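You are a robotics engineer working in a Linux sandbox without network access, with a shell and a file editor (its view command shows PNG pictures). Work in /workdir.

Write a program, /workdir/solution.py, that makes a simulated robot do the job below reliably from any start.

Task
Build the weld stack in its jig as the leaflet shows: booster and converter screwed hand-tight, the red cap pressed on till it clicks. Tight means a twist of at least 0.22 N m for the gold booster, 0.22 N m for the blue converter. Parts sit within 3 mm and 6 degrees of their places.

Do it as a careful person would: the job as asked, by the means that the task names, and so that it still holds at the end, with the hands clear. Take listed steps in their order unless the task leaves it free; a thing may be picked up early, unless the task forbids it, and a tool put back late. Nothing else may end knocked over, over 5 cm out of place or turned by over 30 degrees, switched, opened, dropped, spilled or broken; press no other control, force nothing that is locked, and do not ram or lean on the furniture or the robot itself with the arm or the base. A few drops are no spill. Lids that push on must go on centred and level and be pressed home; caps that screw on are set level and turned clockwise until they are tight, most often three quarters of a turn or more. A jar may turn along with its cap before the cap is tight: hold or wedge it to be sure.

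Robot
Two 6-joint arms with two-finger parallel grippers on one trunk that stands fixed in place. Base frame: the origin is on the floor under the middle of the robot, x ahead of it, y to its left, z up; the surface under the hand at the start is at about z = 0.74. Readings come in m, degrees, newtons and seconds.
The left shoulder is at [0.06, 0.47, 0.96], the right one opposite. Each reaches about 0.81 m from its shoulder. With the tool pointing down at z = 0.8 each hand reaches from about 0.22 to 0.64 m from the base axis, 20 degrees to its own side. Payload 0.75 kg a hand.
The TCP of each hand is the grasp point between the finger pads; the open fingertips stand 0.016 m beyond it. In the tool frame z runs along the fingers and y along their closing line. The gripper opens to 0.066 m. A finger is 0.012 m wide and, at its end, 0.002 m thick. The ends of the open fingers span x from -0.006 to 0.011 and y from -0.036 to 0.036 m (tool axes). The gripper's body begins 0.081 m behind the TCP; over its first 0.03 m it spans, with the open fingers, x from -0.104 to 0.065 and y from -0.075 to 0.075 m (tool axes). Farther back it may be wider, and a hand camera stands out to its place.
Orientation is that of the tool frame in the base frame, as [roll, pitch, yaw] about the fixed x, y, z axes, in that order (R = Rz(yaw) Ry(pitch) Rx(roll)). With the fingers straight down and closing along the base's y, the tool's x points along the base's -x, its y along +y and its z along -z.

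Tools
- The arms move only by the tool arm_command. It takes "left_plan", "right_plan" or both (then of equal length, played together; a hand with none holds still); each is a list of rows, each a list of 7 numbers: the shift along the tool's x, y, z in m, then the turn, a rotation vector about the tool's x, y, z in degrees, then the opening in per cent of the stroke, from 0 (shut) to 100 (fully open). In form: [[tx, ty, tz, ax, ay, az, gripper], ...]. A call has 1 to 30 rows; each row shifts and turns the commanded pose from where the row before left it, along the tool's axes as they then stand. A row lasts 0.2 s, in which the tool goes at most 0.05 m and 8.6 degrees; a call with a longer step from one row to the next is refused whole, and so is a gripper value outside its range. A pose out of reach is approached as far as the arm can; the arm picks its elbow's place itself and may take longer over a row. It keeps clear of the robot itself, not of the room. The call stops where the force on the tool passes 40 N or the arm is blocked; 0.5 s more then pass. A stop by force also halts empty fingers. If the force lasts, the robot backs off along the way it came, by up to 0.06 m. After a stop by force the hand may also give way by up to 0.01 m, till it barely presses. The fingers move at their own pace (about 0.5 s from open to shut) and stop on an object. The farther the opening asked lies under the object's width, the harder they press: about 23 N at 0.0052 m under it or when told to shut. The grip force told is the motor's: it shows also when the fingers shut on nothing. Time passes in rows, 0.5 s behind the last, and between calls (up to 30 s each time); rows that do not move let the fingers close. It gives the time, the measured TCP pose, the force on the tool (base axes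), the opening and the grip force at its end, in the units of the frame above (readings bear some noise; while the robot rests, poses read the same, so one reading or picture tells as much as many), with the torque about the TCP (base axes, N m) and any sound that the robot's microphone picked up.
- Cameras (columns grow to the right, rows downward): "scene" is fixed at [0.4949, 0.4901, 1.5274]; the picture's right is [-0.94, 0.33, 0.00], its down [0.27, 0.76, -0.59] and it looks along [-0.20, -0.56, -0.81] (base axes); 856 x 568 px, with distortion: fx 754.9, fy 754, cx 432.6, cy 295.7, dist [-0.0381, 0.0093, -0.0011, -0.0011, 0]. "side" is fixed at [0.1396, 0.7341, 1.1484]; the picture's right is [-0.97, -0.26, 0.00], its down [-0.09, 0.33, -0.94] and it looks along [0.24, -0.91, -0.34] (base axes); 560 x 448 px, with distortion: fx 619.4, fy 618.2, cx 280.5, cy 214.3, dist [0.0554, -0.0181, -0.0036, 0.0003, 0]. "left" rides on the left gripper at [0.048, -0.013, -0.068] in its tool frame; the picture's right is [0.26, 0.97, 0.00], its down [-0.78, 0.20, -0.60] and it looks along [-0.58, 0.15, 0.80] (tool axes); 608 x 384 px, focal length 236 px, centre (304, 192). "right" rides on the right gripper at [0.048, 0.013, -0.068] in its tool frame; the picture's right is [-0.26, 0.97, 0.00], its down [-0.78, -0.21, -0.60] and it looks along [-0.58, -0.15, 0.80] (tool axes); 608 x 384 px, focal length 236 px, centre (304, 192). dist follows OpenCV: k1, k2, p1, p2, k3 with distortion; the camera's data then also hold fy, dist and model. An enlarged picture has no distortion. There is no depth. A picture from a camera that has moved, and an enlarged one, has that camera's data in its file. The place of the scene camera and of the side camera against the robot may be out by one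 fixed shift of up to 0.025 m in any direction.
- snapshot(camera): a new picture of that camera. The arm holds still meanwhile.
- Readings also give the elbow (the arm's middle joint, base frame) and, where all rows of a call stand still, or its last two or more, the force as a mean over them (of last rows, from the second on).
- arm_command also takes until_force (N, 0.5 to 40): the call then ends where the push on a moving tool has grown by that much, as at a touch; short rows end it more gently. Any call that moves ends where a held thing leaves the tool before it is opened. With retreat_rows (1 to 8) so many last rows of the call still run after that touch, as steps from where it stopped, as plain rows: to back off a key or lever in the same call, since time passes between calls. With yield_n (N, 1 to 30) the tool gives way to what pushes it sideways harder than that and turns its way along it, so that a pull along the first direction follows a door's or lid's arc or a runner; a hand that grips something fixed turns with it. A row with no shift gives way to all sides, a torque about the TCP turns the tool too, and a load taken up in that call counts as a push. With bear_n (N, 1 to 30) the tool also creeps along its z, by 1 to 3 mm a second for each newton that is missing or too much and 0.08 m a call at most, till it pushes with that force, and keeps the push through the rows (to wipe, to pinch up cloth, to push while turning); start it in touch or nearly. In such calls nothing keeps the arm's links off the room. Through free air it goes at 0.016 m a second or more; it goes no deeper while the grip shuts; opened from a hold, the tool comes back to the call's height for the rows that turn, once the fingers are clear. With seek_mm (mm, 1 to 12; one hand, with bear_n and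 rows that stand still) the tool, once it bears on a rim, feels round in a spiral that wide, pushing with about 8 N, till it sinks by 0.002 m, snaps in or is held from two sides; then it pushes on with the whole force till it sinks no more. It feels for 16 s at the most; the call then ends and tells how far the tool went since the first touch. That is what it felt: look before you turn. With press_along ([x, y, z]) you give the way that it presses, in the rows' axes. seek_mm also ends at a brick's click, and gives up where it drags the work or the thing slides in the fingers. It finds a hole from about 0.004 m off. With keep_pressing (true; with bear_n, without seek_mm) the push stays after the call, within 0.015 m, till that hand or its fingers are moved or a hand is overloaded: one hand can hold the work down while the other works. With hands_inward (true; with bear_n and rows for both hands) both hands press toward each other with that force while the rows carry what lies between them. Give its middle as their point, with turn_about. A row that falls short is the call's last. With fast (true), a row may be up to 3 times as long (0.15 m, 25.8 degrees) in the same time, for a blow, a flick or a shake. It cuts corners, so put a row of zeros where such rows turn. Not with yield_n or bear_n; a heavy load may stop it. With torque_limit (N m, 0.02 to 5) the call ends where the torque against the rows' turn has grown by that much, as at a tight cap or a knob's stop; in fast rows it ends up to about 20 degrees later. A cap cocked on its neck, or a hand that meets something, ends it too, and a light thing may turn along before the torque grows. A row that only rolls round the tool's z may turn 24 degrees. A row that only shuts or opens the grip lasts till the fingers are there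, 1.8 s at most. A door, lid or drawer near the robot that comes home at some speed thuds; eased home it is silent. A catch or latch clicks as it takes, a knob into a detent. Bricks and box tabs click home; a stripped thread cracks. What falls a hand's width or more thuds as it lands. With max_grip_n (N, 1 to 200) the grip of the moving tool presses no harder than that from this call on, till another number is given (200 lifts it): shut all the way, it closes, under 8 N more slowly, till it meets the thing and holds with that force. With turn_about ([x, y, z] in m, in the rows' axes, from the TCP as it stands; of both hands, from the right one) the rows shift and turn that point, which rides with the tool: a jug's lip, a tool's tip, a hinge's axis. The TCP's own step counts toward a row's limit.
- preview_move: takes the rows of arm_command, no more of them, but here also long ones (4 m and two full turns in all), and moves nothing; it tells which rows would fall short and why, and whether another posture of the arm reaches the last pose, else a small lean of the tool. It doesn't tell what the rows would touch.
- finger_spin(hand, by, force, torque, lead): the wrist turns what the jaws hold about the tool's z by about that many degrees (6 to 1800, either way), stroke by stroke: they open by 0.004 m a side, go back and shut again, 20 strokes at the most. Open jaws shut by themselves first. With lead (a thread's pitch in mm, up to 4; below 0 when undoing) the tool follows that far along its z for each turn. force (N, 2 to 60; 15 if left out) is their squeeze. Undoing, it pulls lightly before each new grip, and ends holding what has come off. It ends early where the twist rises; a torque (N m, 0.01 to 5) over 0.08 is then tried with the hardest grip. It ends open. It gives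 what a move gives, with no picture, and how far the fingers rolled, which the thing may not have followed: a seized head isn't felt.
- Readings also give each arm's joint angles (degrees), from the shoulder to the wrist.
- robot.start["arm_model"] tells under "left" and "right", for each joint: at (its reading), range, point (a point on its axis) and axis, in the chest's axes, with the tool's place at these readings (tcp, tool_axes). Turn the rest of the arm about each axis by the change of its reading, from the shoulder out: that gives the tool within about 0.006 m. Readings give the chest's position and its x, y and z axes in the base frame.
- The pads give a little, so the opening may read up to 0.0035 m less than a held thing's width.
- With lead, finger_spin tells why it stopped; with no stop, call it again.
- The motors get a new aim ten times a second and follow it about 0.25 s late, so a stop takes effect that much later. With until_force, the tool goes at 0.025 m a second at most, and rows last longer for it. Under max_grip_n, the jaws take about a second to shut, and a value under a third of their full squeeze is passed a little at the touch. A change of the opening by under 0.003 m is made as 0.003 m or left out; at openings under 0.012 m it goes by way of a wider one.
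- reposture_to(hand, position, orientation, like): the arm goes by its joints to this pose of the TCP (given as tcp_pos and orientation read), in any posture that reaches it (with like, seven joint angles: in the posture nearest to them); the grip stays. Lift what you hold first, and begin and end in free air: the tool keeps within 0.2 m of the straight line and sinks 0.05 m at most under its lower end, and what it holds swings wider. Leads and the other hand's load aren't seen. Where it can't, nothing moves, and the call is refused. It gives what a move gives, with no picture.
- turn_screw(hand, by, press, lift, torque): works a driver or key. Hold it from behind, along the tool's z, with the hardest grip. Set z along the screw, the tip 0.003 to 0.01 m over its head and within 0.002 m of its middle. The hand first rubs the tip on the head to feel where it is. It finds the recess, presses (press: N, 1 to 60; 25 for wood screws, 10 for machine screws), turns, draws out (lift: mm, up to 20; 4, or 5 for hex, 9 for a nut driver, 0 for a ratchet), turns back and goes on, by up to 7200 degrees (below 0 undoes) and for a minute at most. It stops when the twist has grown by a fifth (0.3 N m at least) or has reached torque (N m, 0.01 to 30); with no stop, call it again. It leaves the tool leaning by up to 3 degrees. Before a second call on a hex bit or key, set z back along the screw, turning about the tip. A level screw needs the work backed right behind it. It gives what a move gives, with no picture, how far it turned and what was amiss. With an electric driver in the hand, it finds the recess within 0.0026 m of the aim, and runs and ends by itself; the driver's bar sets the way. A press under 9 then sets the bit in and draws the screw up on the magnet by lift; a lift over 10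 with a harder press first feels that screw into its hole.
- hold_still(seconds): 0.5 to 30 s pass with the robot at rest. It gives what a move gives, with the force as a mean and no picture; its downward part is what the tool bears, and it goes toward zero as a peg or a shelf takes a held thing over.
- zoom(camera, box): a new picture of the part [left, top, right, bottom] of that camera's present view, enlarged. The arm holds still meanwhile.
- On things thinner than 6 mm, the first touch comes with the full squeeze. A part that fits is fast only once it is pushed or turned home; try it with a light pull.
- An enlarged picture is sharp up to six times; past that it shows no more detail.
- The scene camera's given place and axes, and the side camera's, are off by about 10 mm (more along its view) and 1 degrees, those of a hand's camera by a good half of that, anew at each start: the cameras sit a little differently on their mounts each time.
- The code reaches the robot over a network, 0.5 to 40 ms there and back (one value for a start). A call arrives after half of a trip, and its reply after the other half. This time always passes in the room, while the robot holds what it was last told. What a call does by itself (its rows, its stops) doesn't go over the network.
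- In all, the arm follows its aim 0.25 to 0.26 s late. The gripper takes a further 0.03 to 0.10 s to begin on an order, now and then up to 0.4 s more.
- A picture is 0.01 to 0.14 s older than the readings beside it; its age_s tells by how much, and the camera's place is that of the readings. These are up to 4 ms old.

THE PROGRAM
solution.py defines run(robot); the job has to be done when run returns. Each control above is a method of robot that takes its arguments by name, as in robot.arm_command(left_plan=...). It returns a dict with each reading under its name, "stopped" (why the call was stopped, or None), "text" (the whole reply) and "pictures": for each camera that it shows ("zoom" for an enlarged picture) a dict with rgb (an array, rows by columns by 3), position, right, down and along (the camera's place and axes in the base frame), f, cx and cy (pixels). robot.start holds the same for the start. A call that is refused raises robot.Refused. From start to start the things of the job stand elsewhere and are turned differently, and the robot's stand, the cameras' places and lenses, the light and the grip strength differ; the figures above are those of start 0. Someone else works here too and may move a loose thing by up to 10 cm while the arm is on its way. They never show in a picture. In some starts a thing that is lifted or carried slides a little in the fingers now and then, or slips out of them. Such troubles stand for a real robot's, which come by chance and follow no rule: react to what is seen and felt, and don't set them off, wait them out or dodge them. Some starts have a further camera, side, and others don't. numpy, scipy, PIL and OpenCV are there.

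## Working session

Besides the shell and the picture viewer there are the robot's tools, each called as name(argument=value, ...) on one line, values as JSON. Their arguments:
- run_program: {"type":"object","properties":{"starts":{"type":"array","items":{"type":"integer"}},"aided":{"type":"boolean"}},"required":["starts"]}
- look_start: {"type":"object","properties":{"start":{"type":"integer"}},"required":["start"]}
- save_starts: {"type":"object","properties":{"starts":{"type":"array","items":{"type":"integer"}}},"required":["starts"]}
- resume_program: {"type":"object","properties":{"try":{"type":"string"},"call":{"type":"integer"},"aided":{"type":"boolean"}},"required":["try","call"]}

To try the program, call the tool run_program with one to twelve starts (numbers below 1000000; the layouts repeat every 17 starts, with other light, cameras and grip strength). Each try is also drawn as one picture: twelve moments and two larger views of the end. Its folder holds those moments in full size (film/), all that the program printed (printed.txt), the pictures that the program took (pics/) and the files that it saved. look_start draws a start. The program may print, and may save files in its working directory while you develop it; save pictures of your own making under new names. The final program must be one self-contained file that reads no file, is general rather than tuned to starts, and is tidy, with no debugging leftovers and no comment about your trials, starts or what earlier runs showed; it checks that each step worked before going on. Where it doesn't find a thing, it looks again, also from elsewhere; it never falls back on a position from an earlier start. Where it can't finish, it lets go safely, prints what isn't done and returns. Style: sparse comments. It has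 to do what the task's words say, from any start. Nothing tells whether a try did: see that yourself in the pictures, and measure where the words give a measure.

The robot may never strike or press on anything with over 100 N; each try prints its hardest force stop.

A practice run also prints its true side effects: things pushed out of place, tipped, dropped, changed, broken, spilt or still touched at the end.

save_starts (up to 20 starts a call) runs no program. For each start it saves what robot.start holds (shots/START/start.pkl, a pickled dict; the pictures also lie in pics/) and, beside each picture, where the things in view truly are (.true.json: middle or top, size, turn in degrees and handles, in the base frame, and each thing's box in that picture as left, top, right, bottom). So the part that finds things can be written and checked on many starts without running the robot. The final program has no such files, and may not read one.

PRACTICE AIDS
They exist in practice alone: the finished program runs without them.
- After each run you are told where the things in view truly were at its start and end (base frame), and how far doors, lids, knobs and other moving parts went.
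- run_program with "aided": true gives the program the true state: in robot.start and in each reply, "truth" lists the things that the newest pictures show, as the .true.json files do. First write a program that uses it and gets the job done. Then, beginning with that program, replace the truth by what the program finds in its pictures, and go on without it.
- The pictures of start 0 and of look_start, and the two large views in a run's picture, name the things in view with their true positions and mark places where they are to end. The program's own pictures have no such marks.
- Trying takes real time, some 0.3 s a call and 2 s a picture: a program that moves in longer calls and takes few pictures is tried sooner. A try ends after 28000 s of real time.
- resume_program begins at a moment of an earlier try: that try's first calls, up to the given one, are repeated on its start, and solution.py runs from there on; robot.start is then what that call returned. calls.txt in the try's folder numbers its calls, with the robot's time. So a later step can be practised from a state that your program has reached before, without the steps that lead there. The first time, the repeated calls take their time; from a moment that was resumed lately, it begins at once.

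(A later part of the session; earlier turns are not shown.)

```bash
cd /workdir && sed -n 1000,1420p solution.py
```

```text
        uv = view.pixel(points - shifts[:, None])
        score = (view.lookup(1 / (1 + (off / 6) ** 2), uv) * view.shows(uv)).sum(1)
        fits = []
        for _ in range(8):
            best, start = shifts[score.argmax()], copy.copy(view)
            start.camera, start.doubt = view.camera @ pose(p=best), spread(7, 0.7)
            fits.append(Fit([start], {tips: FIXED}).solve(12))
            score[norm(shifts - best, axis=1) < 4 * MM] = 0
        return max(fits, key=Fit.quality)

    def sight_fingers(self, arm):
        for where in OUTLOOKS:
            self.park(arm, *where)
            view = self.shoot(arm, apply(arm.tool(), UP * 8 * MM), 42 * MM)
            fit = self.fit_fingers(view, fingertips(arm.opening).at(arm.tool()))
            if fit.quality() > 0.74:
                return self.add_sighting(arm, fit, None)
        raise Trouble(f"the {arm.name} camera doesn't show its fingers")

    def fit_jig(self, view, T, rough):
        view.doubt = spread(12, 3)
        offsets = itertools.product((0, -4, 4, -8, 8), (0, -14, 14, -28, 28)) if rough else [(0, 0)]
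        guesses = [(self.jig.at(T @ pose(rot_z(yaw * DEG), UP * z * MM)), FIXED) for yaw, z in offsets]
        return locate(view, guesses, 100)

    def sight_jig(self, arm, fit):
        if fit.quality() < 0.55:
            return False
        self.add_sighting(arm, fit, arm.q)
        return True

    def add_sighting(self, arm, fit, q):
        """Notes where the camera was against the jig (or the fingers, without q) and calibrates anew."""
        view, thing = fit.views[0], fit.things[0]
        noise = fit.covariance(view) * 3 + (spread(0.05, 0.05) if q is None else spread(0.25, 0.08))
        self.sightings.append((arm, q, inv(fit.seen(view, thing)), np.linalg.cholesky(np.linalg.inv(noise)).T))
        jig = self.jig.pose if self.jig.pose is not None else np.eye(4)
        sd = np.concatenate([np.array([1, 0.5, 0.5, 3, 2, 3]) * DEG, np.full(3, 6 * MM), np.full(3, 0.6 * DEG),
                             np.full(3, 5 * MM)])

        def errors(x):
            self.arms[0].calibration, self.arms[1].calibration = x[:15] * sd, x[15:30] * sd
            frame = pose(rot_z(x[32] * DEG) @ jig[:3, :3], jig[:3, 3] + (x[30] * MM, x[31] * MM, 0))
            if self.jig.pose is not None:
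                self.jig.pose = frame
            misses = [weight @ logm(inv(seen) @ (arm.seat() if q is None else inv(frame) @ arm.camera(q)))
                      for arm, q, seen, weight in self.sightings]
            return np.concatenate([x[:30], x[30:] / 100] + [m / (1 + m @ m / 30) ** 0.25 for m in misses])

        start = np.concatenate([arm.calibration / sd for arm in self.arms] + [np.zeros(3)])
        errors(least_squares(errors, start, method="lm", max_nfev=250).x)

    def find_jig(self):
        self.jig.pose, self.sightings = None, [sighting for sighting in self.sightings if sighting[1] is None]
        for where, arm in itertools.product(OUTLOOKS, self.arms):
            self.park(self.other(arm))
            self.park(arm, *where)
            for point in self.peaks(self.heat(self.jig, [self.shoot(arm)]))[:2]:
                view = self.look(arm, point + UP * 0.01, 0.15, 0.36, 0, 28)
                point = [*self.peaks(self.heat(self.jig, [view])), point][0]
                view.doubt = spread(3, 0.3)
                fit = locate(view, self.guesses(self.jig, point, pose(), ON_TABLE), 80, tries=4)
                T = fit.pose(fit.things[0])
                T = pose(rot_z(heading(T[:3, 0])), (*T[:2, 3], TABLE))
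                fit = self.fit_jig(view, T, True)
                if fit.quality() > 0.62:
                    self.jig.pose = T
                    view.camera = T @ inv(fit.seen(view, fit.things[0]))
                    self.sight_jig(arm, Fit([view], {self.jig: FIXED}).solve())
                    return
        raise Trouble("the jig isn't to be seen")

    # ------------------------------------------------------------ finding things

    def survey(self, *where):
        """New pictures of the whole table."""
        for arm in self.arms:
            self.park(arm, *where)
        self.overview = [self.shoot(arm) for arm in self.arms]
        picture = self.robot.snapshot(camera="scene")["pictures"]["scene"]
        view = View(picture, self.scene, spread(18, 1), self.arms)
        fit = locate(view, [(self.jig, FIXED)], 60, self.known(self.jig))
        if fit.quality() > 0.5:
            view.camera = fit.camera(view)
            self.overview.append(view)
        if self.top is None:
            self.top = self.table_top(self.overview)

    def uncovered(self, view, things):
        """The pixels that neither these things nor the hands cover."""
        clouds = [apply(T, hull.points) for hull, T in view.hands]
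        clouds += [apply(inv(view.camera) @ view.place(thing), thing.skin()) for thing in things]
        free = np.zeros(view.size[::-1], np.uint8)
        free[2:-2, 2:-2] = 1
        for cloud in clouds:
            uv = view.pixel(cloud[cloud[:, 2] > 4 * MM])
            if len(uv) > 2:
                outline = cv2.convexHull(np.clip(uv, -5000, 5000).astype(np.int32))
                cv2.fillConvexPoly(free, outline, 0)
                cv2.polylines(free, [outline], True, 0, 3)
        return free > 0

    @staticmethod
    def table_top(views):
        """The places within the outline of the mat."""
        points = np.dstack([GRID, np.full(GRID.shape[:2], TABLE)])
        mat = [view.lookup(view.mask("mat"), uv) & view.shows(uv) for view in views for uv in [view.project(points)]]
        mat = cv2.morphologyEx(np.any(mat, 0).astype(np.uint8), cv2.MORPH_OPEN, np.ones((9, 9)))
        outlines = cv2.findContours(mat, cv2.RETR_EXTERNAL, cv2.CHAIN_APPROX_SIMPLE)[0]
        if not outlines:
            return mat
        return cv2.fillConvexPoly(mat * 0, cv2.convexHull(max(outlines, key=cv2.contourArea)), 1)

    def heat(self, thing, views, others=()):
        """For each place on the table, how much the colours there look like that thing (the horn: standing, lying)."""
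        beneath = (self.jig, self.holder) if thing.size < 20 * MM else self.washers
        cover = [t for t in (self.jig, self.leaflet, *others) if t.pose is not None and t not in (thing, *beneath)]
        radius = 0.8 * thing.radius + 2 * MM if thing is not self.horn else 20 * MM
        rim = 1.25 * thing.size + 6 * MM
        levels = TABLE + np.array((64 * MM, 30 * MM) if thing is self.horn else [min(thing.height / 2, 22 * MM)])
        (total, weight), top = np.zeros((2, len(levels), *GRID.shape[:2])), self.table_top(views)
        for view, (k, z) in itertools.product(views, enumerate(levels)):
            eye = view.camera[:3, 3]
            uv = view.project(np.dstack([GRID, np.full(GRID.shape[:2], z)]))
            behind = (eye[:2] + (GRID - eye[:2]) * (eye[2] - TABLE) / (eye[2] - z) - GRID[0, 0]) / CELL
            free = view.lookup(self.uncovered(view, cover), uv)
            free &= cv2.remap(top, behind[..., ::-1].astype(np.float32), None, cv2.INTER_NEAREST) > 0
            colour = view.lookup(view.mask(thing.colour), uv) & free
            around = disc_mean(colour, rim + 12 * MM, rim) / (disc_mean(free, rim + 12 * MM, rim) + 0.05)
            total[k] += np.maximum(disc_mean(colour, radius) - 0.7 * around, 0)
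            weight[k] += disc_mean(free, radius)
        return total / (weight + 0.5)

    @staticmethod
    def peaks(heats):
        points = []
        for _, heat in itertools.product(range(4), list(heats.astype(np.float32))):
            if heat.max() > 0.08:
                i, j = np.unravel_index(heat.argmax(), heat.shape)
                points.append(np.append(GRID[i, j], TABLE))
                cv2.circle(heat, (int(j), int(i)), int(0.04 / CELL), 0, -1)
        return points

    @staticmethod
    def guesses(thing, point, rest, freedom):
        """The ways that the thing may be turned in this rest, with its middle over the point."""
        yaws = range(0, thing.turn or 1 if abs(rest[2, 2]) > 0.99 else 360, 12)
        poses = [pose(rot_z(yaw * DEG)) @ rest for yaw in yaws]
        return [(thing.at(moved(T, point - thing.middle(T) * (1, 1, 0))), spread(*freedom, T[:3, :3])) for T in poses]

    def coloured(self, view, thing, colour=None):
        """The share of the thing's middle part in the picture that has its colour, or the given one."""
        middle = thing.middle(view.place(thing))
        points = middle + 0.8 * (apply(view.place(thing), thing.skin()) - middle)
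        uv = view.project(points)
        free = view.lookup(self.uncovered(view, []), uv)
        return view.lookup(view.mask(colour or thing.colour), uv)[free].sum() / (free.sum() + 1)

    def identify(self, thing, point, views):
        """The best fit of the thing near that point, resting on the table or propped up on something."""
        def fitted(view, rest, freedom):
            fit = locate(view, self.guesses(thing, point, rest, freedom), 30 * MM * view.scale(point), others, tries=4)
            T = fit.pose(fit.things[0])
            fit = Fit(views, {thing.at(T): spread(*freedom, T[:3, :3])}, others).solve(12)
            return fit.merit() * (0.88 if freedom is ASKEW else 1), fit

        others = self.known(thing)
        leaning = [lying(tilt, thing.radius / MM * np.sin(tilt * DEG)) for tilt in (22, 45) if thing.height < 15 * MM]
        rests = [*itertools.product(thing.rests, (ON_TABLE, ASKEW)), *itertools.product(leaning, [ASKEW])]
        return max((fitted(view, *rest) for view in views for rest in rests), key=lambda option: option[0])[1]

    def inspect(self, thing, point):
        """Looks closely, from two sides, for the thing near that point; notes its pose if it is there."""
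        target = point + UP * min(thing.height / 2, 0.03)
        for arm in self.nearest(point):
            try:
                views = [self.look(arm, target, thing.size + 0.035, 0.22, swing, 25) for swing in (-30, 30)]
            except Trouble:
                continue
            fit = self.identify(thing, point, views)
            found = thing.at(fit.pose(fit.things[0]))
            colour = max(self.coloured(view, found) for view in views)
            twins = [other for other in self.known(thing) if other.colour == thing.colour]
            apart = all(norm(other.middle() - found.middle()) > 6 * MM for other in twins)
            if fit.quality() > 0.45 and colour > 0.25 and apart:
                thing.pose = found.pose
                return True
            self.park(arm)
        return False

    def find(self, thing):
        thing.pose = thing.hand = None
        for where in (None, *OUTLOOKS):
            if where:
                self.survey(*where)
            points = self.peaks(self.heat(thing, self.overview, self.known()))
            if any(self.inspect(thing, point) for point in points):
                return True
        return False

    def find_leaflet(self):
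        """Fits the leaflet's foot: paper just behind it, and mat before and beside it."""
        across = np.linspace(-0.2, 0.2, 11)
        slope = np.tan(LEAFLET_LEAN)
        paper = np.array([(z * slope, y, z) for z in (0.008, 0.02) for y in across]
                         + [(z * slope, y, z) for z in (0.05, 0.1, 0.15) for y in (-0.203, 0.203)])
        bare = np.array([(x, y, 0) for x in (-0.006, -0.02) for y in across]
                        + [(z * slope, y, z) for z in (0.02, 0.05, 0.1, 0.15) for y in (-0.22, 0.22)])
        free = [self.uncovered(view, []) for view in self.overview]
        best = np.array([0.65, 0, 0])
        for span in ((0.16, 0.3, 0.15), (0.02, 0.04, 0.06), (0.006, 0.012, 0.02)):
            ranges = [np.linspace(-half, half, count) for half, count in zip(span, (25, 21, 7))]
            tries = best + np.array(list(itertools.product(*ranges)))
            turns = Rotation.from_euler("z", tries[:, 2]).as_matrix()
            score = 0
            for points, sign in ((paper, 1), (bare, -1)):
                world = np.einsum("nij,kj->nki", turns, points) + (tries * (1, 1, 0) + UP * TABLE)[:, None]
                for view, usable in zip(self.overview, free):
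                    vote = (view.mask("paper") * 1.0 - view.mask("mat")) * usable
                    score += sign * view.lookup(vote, view.project(world)).sum(1)
            best = tries[score.argmax()]
        self.leaflet.pose = pose(rot_z(best[2]) @ rot_y(LEAFLET_LEAN), (*best[:2], TABLE)) @ pose(p=(0.1, 0, 0))

    def lose(self, thing):
        if thing not in self.built:
            thing.pose = thing.hand = None

    def find_washers(self, washers):
        """They are looked for on the holder's pegs, then on the table. One that has fallen is used first."""
        for washer in washers:
            self.lose(washer)
        pegs = []
        if self.find(self.holder):
            pegs = [self.holder.pose @ pose(p=(x * MM, 0, 15 * MM)) for x in (29, -29)]
        for washer in washers:
            if not (any(self.inspect(washer, peg[:3, 3]) for peg in pegs) or self.find(washer)):
                break
            gaps = [norm((peg - washer.pose)[:3, 3]) for peg in pegs]
            washer.pegged = washer.upright() and min(gaps, default=1) < 3 * MM
            if washer.pegged:
                washer.pose = pegs.pop(np.argmin(gaps))
        first, last = washers[0], washers[-1]
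        if last.pose is not None and not last.pegged:
            first.pose, first.pegged, last.pose, last.pegged = last.pose, last.pegged, first.pose, first.pegged

    def refresh(self):
        """Looks over the table, and closely at each loose thing that doesn't show where it was."""
        def unmoved(thing):
            if thing.pose is None:
                return False
            heat = self.heat(thing, self.overview, self.known()).max(0)
            there = heat[norm(GRID - thing.middle()[:2], axis=2) < 8 * MM].max(initial=0)
            return there > max(0.8 * heat.max(), 0.15)

        self.survey()
        if self.leaflet.pose is None:
            self.find_leaflet()
        washers = [washer for washer in self.washers if washer not in self.built]
        if washers and (not unmoved(self.holder) or any(washer.pose is None for washer in washers)):
            self.floor = TABLE + 0.09
            self.find_washers(washers)
        for thing in (self.ring, self.horn, self.cap, self.booster, self.converter):
            if thing not in self.built and not unmoved(thing):
                self.floor = TABLE + 0.09
                self.find(thing)
        self.floor = TABLE


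# ---------------------------------------------------------------- picking up and setting down

PAD_X = 3.5 * MM
TIP = np.array([8.7, 0, 16]) * MM
GRIPS = {  # height of the grip on the thing, its width there, the pad's point that meets it (mm), weight (N)
    "horn": (52, 42, 13, 3.6), "booster": (48, 34, 11, 2.5), "converter": (45, 42, 11, 3.2), "ring": (9, 54, 13, 0.6),
    "cap": (10, 18, 13, 0), "first washer": (1, 30, 12, 0), "second washer": (1, 30, 12, 0)}
FOOT_GRIPS = {"booster": (15, 30), "cap": (5, 18)}
WORKING_PITCHES = (18, 25, 32, 39, 46)
TURNING_PITCHES = (0, 58, 68, 80, 92, 104, 116, 128, 137, -50, -65, -80, -92, -104, -116, -125, -132, -138)
REGRASP_COST = 2.5


class Grasp:
    """The fingers come along the thing's axis from above, pitched towards the spin's direction.

    With a roll they close on its two ends.
    """

    def __init__(self, thing, pitch, spin=0, roll=0):
        height, width, depth = np.array(GRIPS[thing.name][:3]) * MM
        if thing.height > 0.05:
            depth -= 2 * MM * np.sin(pitch * DEG) ** 2
        if thing.name == "booster":  # clear of its flange
            height += 13 * MM * max(0.2 - np.cos(pitch * DEG), 0)
        if abs(pitch) > 110 and thing.name in FOOT_GRIPS:
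            height, width = np.array(FOOT_GRIPS[thing.name]) * MM
        if roll:
            height, width = thing.height / 2, thing.height
        self.width = 56 * MM if spin else width
        self.opening = min(self.width + (18 if pitch in WORKING_PITCHES else 14) * MM, STROKE)
        self.point, self.cost = np.array([PAD_X, 0, depth]), 0.3 * bool(spin)
        self.inserts = pitch in WORKING_PITCHES
        if thing.name == "cap" and 50 < pitch < 70:  # lying, it is too low for any other grasp that would do
            self.inserts, self.cost = True, 1
        self.by_touch = thing.height < 3 * MM and not thing.pegged
        if self.by_touch:  # the tips come down on what a fallen washer lies on
            self.point, height, self.opening, self.cost = TIP, 2.5 * MM, width + 11 * MM, abs(pitch) / 15
        R = leaning(spin * DEG, pitch * DEG) @ rot_z(roll * DEG)
        self.tool = pose(R, UP * height - R @ self.point)


def grasps(thing, pitches):
    return [Grasp(thing, pitch, spin) for pitch in pitches for spin in ((0, 90) if thing.turn else (0,))]


def cheapest(options):
    return min(options, key=lambda option: option[0], default=(np.inf,))


class Handling(Cell):

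    def strain(self, arm, T):
        """The joints for the tool at T and a cost for working there, infinite where it can't be done."""
        q = arm.joints(T)
        if q is None or abs(q[4]) < 14 * DEG:
            return None, np.inf
        limits = np.minimum(q - LOWEST, HIGHEST - q) / DEG
        return q, (3 * (np.maximum(1 - limits / 28, 0) ** 2).sum() + 3 * max(1 - abs(q[4]) / (38 * DEG), 0) ** 2
                   + 0.3 * q[3] ** 2 + 0.05 * q[5] ** 2)

    def effort(self, arm, T, opening, ignore):
        q, cost = self.strain(arm, T)
        gap = self.clearance(arm, q, opening, ignore, alone=True) if cost < np.inf else -1
        return cost + 3 * max(1 - gap / (12 * MM), 0) ** 2 if gap > 0 else np.inf

    def access(self, arm, thing, T, grasp, lift=0.04):
        """The cost of having the thing in this grasp at T, and the best of the poses alike to T."""
        ignore = [thing, self.holder] if thing.pegged else [thing]
        if lift > 0.04:
            ignore += self.built if thing in self.washers else self.built[-1:]
        tools = [(S @ grasp.tool, S) for S in thing.alike(T)]
        tools = [(self.strain(arm, tool)[1] + 6 * tool[2, 1] ** 2, tool, S)
                 for tool, S in tools if tool[2, 2] < -0.3 and abs(tool[2, 1]) < 0.55]
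        best = np.inf, None
        for least, tool, S in sorted(tools, key=lambda option: option[0]):
            cost = least
            for share, shift in ((1, 0), (0.2, -tool[:3, 2] * 0.025), (0.2, -tool[:3, 2] * 0.055), (0.2, UP * lift)):
                if cost < best[0] - 0.2:
                    cost += share * self.effort(arm, moved(tool, shift), grasp.opening, ignore) - least * (share == 1)
                else:
                    break
            else:
                best = cheapest([best, (cost + 6 * tool[2, 1] ** 2, S)])
        return best

    def resting_places(self, thing, breadth=1):
        """Poses on the mat, well away from its edge and from other things, each with a cost."""
        points = np.dstack([GRID, np.full(GRID.shape[:2], TABLE + 0.01)])[::4, ::4]
        inland = cv2.distanceTransform(np.pad(self.top, 1), cv2.DIST_L2, 3)[1:-1:4, 1:-1:4] * CELL
        points = points[(inland > 0.065) & (points[..., 0] < 0.62)]
        room = np.min([other.distance(points) for other in [*self.known(thing), self.leaflet]], 0)
        places = []
        for count in range(14 * breadth):
            spot, space = points[room.argmax()], room.max()
            if space < thing.size + 0.015:
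                break
            room[norm(points - spot, axis=1) < 0.06] = 0
            for rest in () if thing.pegged else thing.rests:
                if rest[2, 2] > 0.99:
                    yaws = range(0, thing.turn or 1, 30)
                else:
                    yaws = range(0, 360, 45) if count < 6 * breadth and not thing.upright() else ()
                for T in (pose(rot_z(yaw * DEG)) @ rest for yaw in yaws):
                    places.append((20 * max(0.09 - space, 0), moved(T, (*(spot - thing.middle(T))[:2], TABLE))))
        return places

    def takings(self, thing):
        """For each arm and grasp, the cost of taking the thing from where it is, and its pose for that."""
        options = grasps(thing, WORKING_PITCHES + TURNING_PITCHES)
        if thing in (self.cap, self.ring):
            options += [Grasp(thing, 90, roll=roll) for roll in (90, -90)]
        return {(arm, grasp): self.access(arm, thing, thing.pose, grasp) for arm in self.arms for grasp in options}

    def plan(self, thing, seat, lift, breadth=1):
        """The first move on the cheapest way to the seat, which may lead over rests on the mat.

        Returns the arm, the grasp, the thing's pose before and after, and whether that is the seat.
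        """
        @functools.cache
        def at_rest(k, arm, grasp):
            return self.access(arm, thing, places[k][1], grasp)

        places, taking = dict(enumerate(self.resting_places(thing, breadth))), self.takings(thing)
        if all(cost == np.inf for cost, _ in taking.values()):
            return None
        onward = {(arm, grasp): (*self.access(arm, thing, seat, grasp, lift), True) if grasp.inserts else (np.inf,)
                  for arm, grasp in taking}
        for rests in range(4):
            cost, hold = cheapest((taking[hold][0] + way[0] + hold[1].cost, hold) for hold, way in onward.items())
            if cost < 3.5 + 3 * rests or rests == 3:
                break
            ways = [(hold, way[0]) for hold, way in onward.items() if way[0] < cost]
            ahead = [(min((at_rest(k, *hold)[0] + rest for hold, rest in ways), default=np.inf)
                      + extra + REGRASP_COST, k) for k, (extra, _) in places.items()]
            for after, k in sorted(ahead)[:24 * breadth]:
                for hold in onward:
                    if after < min(onward[hold][0], cost):
                        setting, T = at_rest(k, *hold)
                        onward[hold] = cheapest([onward[hold], (after + setting, T, False)])
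                if after < cost:
                    del places[k]
        if cost == np.inf:
            return None
        return *hold, taking[hold][1], *onward[hold][1:]

    def plan_aside(self, thing):
        """A move to a free place on the mat, standing if that can be done."""
        taking = sorted(self.takings(thing).items(), key=lambda item: item[1][0])[:6]
        places = self.resting_places(thing)
        cost, *move = cheapest(
            (first + second + extra + REGRASP_COST * (T[2, 2] < 0.99), arm, grasp, start, goal, False)
            for (arm, grasp), (first, start) in taking if first < np.inf
```

```bash
cd /workdir && sed -n 1420,1825p solution.py
```

```text
            for (arm, grasp), (first, start) in taking if first < np.inf
            for extra, T in places if norm(thing.middle(T) - thing.middle()) > 0.08
            for second, goal in [self.access(arm, thing, T, grasp)])
        return move if cost < np.inf else None

    def shift(self, thing, arm, grasp, start, goal, _):
        """Moves the thing from one rest on the mat to another."""
        self.pick(arm, thing, grasp, start)
        self.hover(arm, thing, goal)
        self.descend(arm, thing, goal)
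        arm.sink(8 * MM, arm.weight + 2)
        self.release(arm, thing, grasp.opening)

    def approach(self, arm, thing, grasp):
        """Puts the open fingers round the thing, after a last look at it."""
        def back(distance):
            return thing.pose @ grasp.tool @ pose(p=-UP * distance)

        self.park(self.other(arm))
        arm.set_opening(STROKE)
        self.travel(arm, arm.joints(back(0.055)))
        view = self.shoot(arm, thing.middle(), thing.size + 0.02)
        view.doubt = spread(1.2, 0.1)
        yaw = 0.1 if thing.upright() and not thing.turn else 8
        doubt = spread((6, 6, 0.3), (0.3, 0.3, yaw), thing.pose[:3, :3])
        fit = locate(view, [(thing, doubt)], 12 * MM * view.scale(thing.middle()), self.known(thing))
        found = thing.at(view.camera @ fit.seen(view, thing))
        if fit.quality() < 0.45 or self.coloured(view, found) + self.coloured(view, found, "glare") < 0.25:
            self.lose(thing)
            raise Trouble(f"the {thing.name} isn't where it was")
        thing.pose = found.pose
        arm.grip = grasp.opening / STROKE * 100
        arm.reach(back(0.035))
        way = back(0)[:3, 2]
        short = arm.glide(apply(back(0), grasp.point), grasp.point, way, 0.8 * MM) @ way
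        if short > 3 * MM:
            raise Trouble(f"the fingers met something on their way to the {thing.name}")

    def pick(self, arm, thing, grasp, start):
        thing.pose = start
        self.approach(arm, thing, grasp)
        if grasp.by_touch:
            arm.sink(7 * MM, 3)
        else:
            arm.relax()
        arm.set_opening(0)
        self.check_hold(arm, thing, grasp.width)
        thing.pose, thing.hand, thing.taken_at = inv(arm.tool()) @ thing.pose, arm.name, arm.tool()
        arm.weight = GRIPS[thing.name][3]
        arm.shift(UP * 0.04, 4 * MM)
        self.check_hold(arm, thing, grasp.width)

    def check_hold(self, arm, thing, width):
        if not -4.5 * MM < arm.opening - width < 2 * MM:
            raise Trouble(f"the {thing.name} isn't between the fingers")

    def hover(self, arm, thing, goal):
        """Carries the thing over the goal and looks how it lies in the fingers."""
        width = arm.opening
        self.travel(arm, arm.joints(moved(goal, UP * 0.04) @ inv(thing.pose)))
        arm.reach(moved(goal, -arm.easy_way() * 0.028) @ inv(thing.pose))
        self.check_hold(arm, thing, width)
        view = self.watch(arm, thing)
        view.doubt = spread(0.2, 0.1)
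        doubt = spread((4, 1, 4), (2, 8, 2), thing.pose[:3, :3])
        fit = locate(view, [(thing, doubt)], 6 * MM * view.scale(thing.middle(view.place(thing))))
        if fit.quality() < 0.4:
            raise Trouble(f"the {thing.name} has shifted in the fingers")
        thing.pose = fit.pose(thing)

    def watch(self, arm, thing):
        """That arm's picture of a held thing and of what is just beneath it."""
        holder = arm if thing.hand == arm.name else self.other(arm)
        return self.shoot(arm, apply(holder.tool() @ thing.pose, UP * (thing.height / 2 - 15 * MM)), thing.size + 0.025)

    def gauge(self, arm, thing, views):
        """Fits the thing along with the stack so far, and trims the arm, whose picture is the last one, by that."""
        stack = [part for part in self.built or [self.jig] if part is not thing]
        doubts = dict.fromkeys(stack, spread(0.01, (0.01, 0.01, 1)))
        doubts[thing] = spread(1.5, (1.5, 1.5, 1.5 if thing.turn else 0.1))
        fit, view = Fit(views, doubts, self.known(*doubts)).solve(14), views[-1]
        if min(fit.quality(thing, view), *(fit.quality(view=each) for each in views)) < 0.47:
            return False
        seen, true = view.camera @ fit.seen(view, thing), fit.camera(view) @ fit.seen(view, thing)
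        arm.trim = arm.trim + (true - seen)[:3, 3]
        thing.pose = inv(view.tools[thing.hand]) @ seen if thing.hand else true
        return any(self.coloured(each, thing) > 0.25 for each in views)

    def descend(self, arm, thing, goal):
        """Brings the thing's foot to just over the goal."""
        way = arm.easy_way()
        arm.reach(moved(goal, -way * 0.02) @ inv(thing.pose))
        arm.glide(goal[:3, 3] + UP * 0.8 * MM, thing.pose[:3, 3], way)

    def insert(self, arm, thing, goal, gate):
        """Sets the thing on the stack, gate being the height at which it begins to enter."""
        def offset():
            return (arm.tool() @ thing.pose - goal)[:3, 3]

        def sight():
            views = [self.watch(each, thing) for each in (self.other(arm), arm)]
            return self.gauge(arm, thing, views) or self.gauge(arm, thing, views[1:])

        def entered():
            return offset()[2] < gate - 4 * MM and norm(offset()[:2]) < 4 * MM

        mouth = moved(goal, UP * gate)
        outwards = rot_z(heading(goal[:3, 3] - arm.shoulder))[:, 0]
        allowance, blocked = outwards * 0.6 * MM, 0
        for attempt in range(12):
            aim = -outwards * 0.6 * MM + rot_z(2.4 * blocked) @ outwards * 0.25 * MM * max(blocked - 1, 0)
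            self.hover(arm, thing, mouth)
            if not attempt:
                sight()
            self.descend(arm, thing, moved(mouth, aim + allowance))
            sight()
            *miss, height = offset() - aim
            allowance = allowance - 0.5 * np.clip([*miss, 0], -1.2 * MM, 1.2 * MM)
            if height < gate - 2 * MM or norm(miss) < (0.9 + 0.1 * attempt) * MM:
                arm.sink(height, 3)
                if not entered() and arm.weight > 2 and blocked > 2:
                    arm.nudge(0, bear_n=9, seek_mm=3, press_along=(-arm.tool()[2, :3]).tolist())
                    arm.aim = None
                    arm.relax()
                if entered() and sight() and entered():
                    return
                blocked += 1
            arm.shift(UP * 0.02)
        raise Trouble(f"the {thing.name} doesn't go on")

    def release(self, arm, thing, opening):
        arm.weight = 0
        arm.relax()
        if thing and thing.hand:
            thing.pose, thing.hand = arm.tool() @ thing.pose, None
        arm.set_opening(opening)
        arm.shift(-arm.tool()[:3, 2] * 0.055, 5 * MM)

    def let_go(self):
        """Puts back what is still held, and takes both hands away, open."""
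        for arm in self.arms:
            arm.read(self.robot.hold_still(seconds=2))
            for thing in self.held(arm):
                if arm.opening > 4 * MM:
                    if norm((arm.tool() - thing.taken_at)[:2, 3]) > 5 * MM:
                        self.travel(arm, arm.joints(moved(thing.taken_at, UP * 0.04)))
                    arm.reach(moved(thing.taken_at, UP * 0.025))
                    arm.sink(0.03, arm.weight + 3)
                self.lose(thing)
            if self.clearance(arm, arm.q) < 20 * MM or arm.grip == 0:
                self.release(arm, None, min(arm.opening + 14 * MM * (arm.grip == 0), STROKE))
            arm.set_opening(STROKE)


# ---------------------------------------------------------------- the stack

THREAD_PITCH = 1.25 * MM
TIGHT = 0.22


class Step:
    """A thing, what it goes on, and heights in mm: of its seat, and over that, where it enters and comes to rest."""

    def __init__(self, thing, base, height, gate, loose=0):
        self.thing, self.base = thing, base
        self.height, self.gate, self.loose = height * MM, gate * MM, loose * MM
        self.tried = False

    def seat(self):
        return pose(self.base.pose[:3, :3] if self.thing.turn else np.eye(3), apply(self.base.pose, UP * self.height))

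    def rise(self):
        return (self.thing.pose - self.seat())[2, 3]

    def sits(self, highest):
        aside = norm((self.thing.pose - self.seat())[:2, 3])
        return self.rise() < highest and aside < 2.5 * MM and angle(UP, self.thing.pose[:3, 2]) < 5 * DEG

    def settle(self):
        """Takes the thing to be just level and at its height, and centred if it is fastened."""
        aside = (self.thing.pose - self.seat())[:3, 3] * (1, 1, 0) * (not self.loose)
        self.thing.pose = pose(rot_z(heading(self.thing.pose[:3, 0])), self.seat()[:3, 3] + aside)


class Stack(Handling):

    def steps(self):
        return [Step(self.horn, self.jig, 9.7, 20), Step(self.washers[0], self.horn, 64, 12.8),
                Step(self.booster, self.horn, 65.9, 10.9, 5.5), Step(self.ring, self.booster, 32.7, 31.2),
                Step(self.washers[1], self.booster, 63.9, 12.9), Step(self.converter, self.booster, 65.2, 11.6, 5.5),
                Step(self.cap, self.converter, 64.6, 9.6, 2)]

    def measure(self, step):
        """Looks from two sides whether the thing is on its base, and notes its pose or that it is lost."""
        thing, seat = step.thing, step.seat()
        target = thing.middle(seat)
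        arm = min(self.arms, key=lambda arm: norm(arm.tool()[:3, 3] - target) + 2 * norm(arm.shoulder - target))
        self.park(self.other(arm))
        arm.trim = np.zeros(3)
        views = [self.look(arm, target - UP * 0.01, thing.size + 0.035, 0.17, swing, 42) for swing in (-35, 35)]
        guesses = [(thing.at(moved(seat, UP * rise)), spread((1, 1, 2), 1.5))
                   for rise in np.arange(0, step.gate, 3 * MM)]
        fit = locate(views[0], guesses, 2 * MM * views[0].scale(target), self.known(thing), tries=4)
        thing.pose = fit.pose(fit.things[0])
        if not self.gauge(arm, thing, views) or step.rise() < -thing.height / 3:
            thing.pose = None
        return thing.pose is not None

    def hemmed_in(self, steps):
        """The things that the growing stack would make much harder to take."""
        def cost(thing):
            return min(cost for cost, _ in self.takings(thing).values())

        found, things, stack = [], self.things, {self.jig: self.jig}
        for step in steps:
            thing = step.thing
            if thing in self.known(*self.built, *self.washers) and len(stack) > 1:
                now = cost(thing)
                self.things = [stack.get(other, other) for other in things]
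                later = cost(thing)
                self.things = things
                found += [thing] * bool(later > max(now + 1.5, 4))
            stack[thing] = thing.at(moved(stack[step.base].pose, UP * step.height))
        return found

    def make_room(self, steps):
        self.refresh()
        for thing in self.hemmed_in(steps):
            if move := self.plan_aside(thing):
                self.shift(thing, *move)
                self.refresh()

    def next_move(self, step):
        """A move for the step's thing or, where there is none, for a neighbour that may be in the way."""
        thing = step.thing
        if thing.pose is None:
            raise Trouble(f"the {thing.name} isn't to be seen")
        for breadth in (1, 4):
            if move := self.plan(thing, step.seat(), step.gate + 0.041, breadth):
                return thing, move
        loose = self.known(thing, self.jig, self.holder, *self.washers, *self.built)
        gaps = {other: norm(other.middle() - thing.middle()) for other in loose}
        for other in sorted(gaps, key=gaps.get):
            if gaps[other] < 0.25 and (move := self.plan_aside(other)):
                return other, move
        raise Trouble(f"no hand can get the {thing.name} to the stack from where it lies")

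    def place(self, step):
        """Takes the thing, standing it up first if need be, and sets it on its base."""
        on_stack = step.tried and self.measure(step)
        if on_stack and step.sits(step.loose + 1.5 * MM):
            return
        for again in range(6):
            if again or not on_stack:
                step.tried = False
                self.refresh()
            thing, move = self.next_move(step)
            arm, grasp, start, goal, last = move
            if last:
                self.pick(arm, thing, grasp, start)
                step.tried = True
                self.insert(arm, thing, goal, step.gate)
                self.release(arm, thing, grasp.opening)
                break
            self.shift(thing, *move)
        if not (step.tried and self.measure(step) and step.sits(step.loose + 1.5 * MM)):
            raise Trouble(f"the {step.thing.name} doesn't sit on the {step.base.name}")

    def station(self, step):
        """The arm and grasp that work best on the thing in the stack, and the thing's pose for that grasp."""
        options = [(*self.access(arm, step.thing, step.seat(), grasp), arm, grasp)
                   for arm in self.arms for grasp in grasps(step.thing, WORKING_PITCHES)]
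        cost, *choice = cheapest(options)
        if cost == np.inf:
            raise Trouble(f"no hand reaches the {step.thing.name} in the stack")
        self.park(self.other(choice[1]))
        return choice

    def sweep(self, arm, step, grasp):
        """The bearings, clockwise, over which the hand can swing round the stack."""
        def fits(bearing):
            T = pose(rot_z(bearing), step.seat()[:3, 3]) @ grasp.tool
            return all(self.effort(arm, T @ pose(p=-UP * back), grasp.opening, self.built) < limit
                       for back in (0, 0.055))

        outwards = heading(step.seat()[:3, 3] - arm.shoulder)
        for limit in (1.5, 3, 6, np.inf):
            sides = [list(itertools.takewhile(fits, outwards + np.arange(0, 50, 5) * DEG * way)) for way in (1, -1)]
            if sum(map(len, sides)) > 11:
                return np.array(sides[0][::-1] + sides[1][1:])
        raise Trouble(f"there is no room to turn the {step.thing.name}")

    def twist(self, arm, step, start, angles, **options):
        """Swings the hand clockwise round the stack by these angles, down the thread. Returns the torque."""
        axis = pose(p=step.seat()[:3, 3])
        arm.follow([axis @ pose(rot_z(-a), -UP * THREAD_PITCH * a / (2 * np.pi)) @ inv(axis) @ start for a in angles],
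                   **options)
        return arm.torque[2] + np.cross(arm.tool()[:3, 3] - axis[:3, 3], arm.force)[2]

    def tighten(self, arm, step, idle):
        """Turns on by degrees, till it is well over tight or the fingers have slid round. Returns the twist."""
        start, twists = arm.tool(), []
        for degrees in range(1, 46):
            twists.append(self.twist(arm, step, start, [degrees * DEG]) - idle)
            if arm.aim is None or min(twists[-2:]) > 1.9 * TIGHT:
                break
        return max(map(min, twists, twists[1:]), default=0)

    def screw(self, step):
        """Turns the thing down stroke by stroke till it is tight."""
        def around(bearing):
            return pose(rot_z(bearing), thing.pose[:3, 3]) @ grasp.tool

        thing = step.thing
        _, arm, grasp = self.station(step)
        bearings = self.sweep(arm, step, grasp)
        thing.pose = pose(rot_z(bearings[0]), thing.pose[:3, 3])
        self.approach(arm, thing, grasp)
        idle, stopped = [], False
        for stroke in range(int(7 * 2 * np.pi / np.ptp(bearings))):
            if (stroke % 4 == 0 or stopped) and not self.gauge(arm, thing, [self.shoot(arm, step.seat()[:3, 3], 0.06)]):
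                raise Trouble(f"the {thing.name} has left its place")
            arm.reach(around(bearings[0]))
            arm.set_opening(0)
            self.check_hold(arm, thing, grasp.width)
            start = arm.tool()
            if stopped and step.rise() < step.loose / 2:
                stopped = self.tighten(arm, step, np.median(idle or [0.06])) > 1.35 * TIGHT
                if stopped:
                    self.release(arm, thing, grasp.opening)
                    break
            else:
                torque = self.twist(arm, step, start, bearings[0] - bearings[1:], torque_limit=0.2)
                stopped = arm.aim is None
                idle += [torque] * (not stopped)
            turned = angle(start[:2, 2] @ np.eye(2, 3), arm.tool()[:2, 2] @ np.eye(2, 3))
            thing.pose = moved(thing.pose, -UP * THREAD_PITCH * turned / (2 * np.pi))
            arm.relax()
            arm.set_opening(grasp.opening)
            back = np.linspace(bearings[0] - turned, bearings[0], 2 + int(turned / (6 * DEG)))
            arm.follow([around(bearing) for bearing in back[1:]])
        else:
            raise Trouble(f"the {thing.name} doesn't get tight")
        if not (self.measure(step) and step.sits(1.5 * MM)):
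            raise Trouble(f"the {thing.name} isn't screwed home")

    def press(self, step):
        """Pushes the cap home with the tips of the shut fingers."""
        T, arm, grasp = self.station(step)
        top, R = apply(step.thing.pose, UP * step.thing.height), (T @ grasp.tool)[:3, :3]
        touch = pose(R, top - R @ TIP)
        self.travel(arm, arm.joints(moved(touch, UP * 0.04)))
        arm.set_opening(0)
        way = arm.easy_way()
        arm.reach(moved(touch, -way * 0.025))
        arm.glide(top + UP * 1.5 * MM, TIP, way, 0.8 * MM)
        arm.sink(5 * MM, 3)
        snapped = arm.bear_down(36)
        arm.shift(UP * 0.04)
        arm.set_opening(STROKE)
        if not (self.measure(step) and step.sits((0.9 if snapped else 0.5) * MM)):
            raise Trouble("the cap hasn't clicked home")

    def persist(self, action, *arguments):
        for again in range(8):
            try:
                if again:
                    self.let_go()
                return action(*arguments)
            except (Trouble, self.robot.Refused, ValueError, cv2.error) as trouble:
                print(f"Trouble: {trouble}")
        raise Trouble("too many tries")

    def build(self, step):
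        self.persist(self.place, step)
        self.built.append(step.thing)
        if step.loose:
            self.persist(self.press if step.thing is self.cap else self.screw, step)
        step.settle()

    def withdraw(self):
        self.let_go()
        for arm in self.arms:
            self.park(arm)


def run(robot):
    job = Stack(robot)
    steps = job.steps()
    try:
        job.persist(job.calibrate)
        job.persist(job.make_room, steps)
        while steps:
            job.build(steps[0])
            steps.pop(0)
        print("The stack is built.")
    except Trouble:
        print("Not done:", ", ".join(step.thing.name for step in steps))
    try:
        job.persist(job.withdraw)
    except Trouble:
        print("Not done: parking the arms")
```

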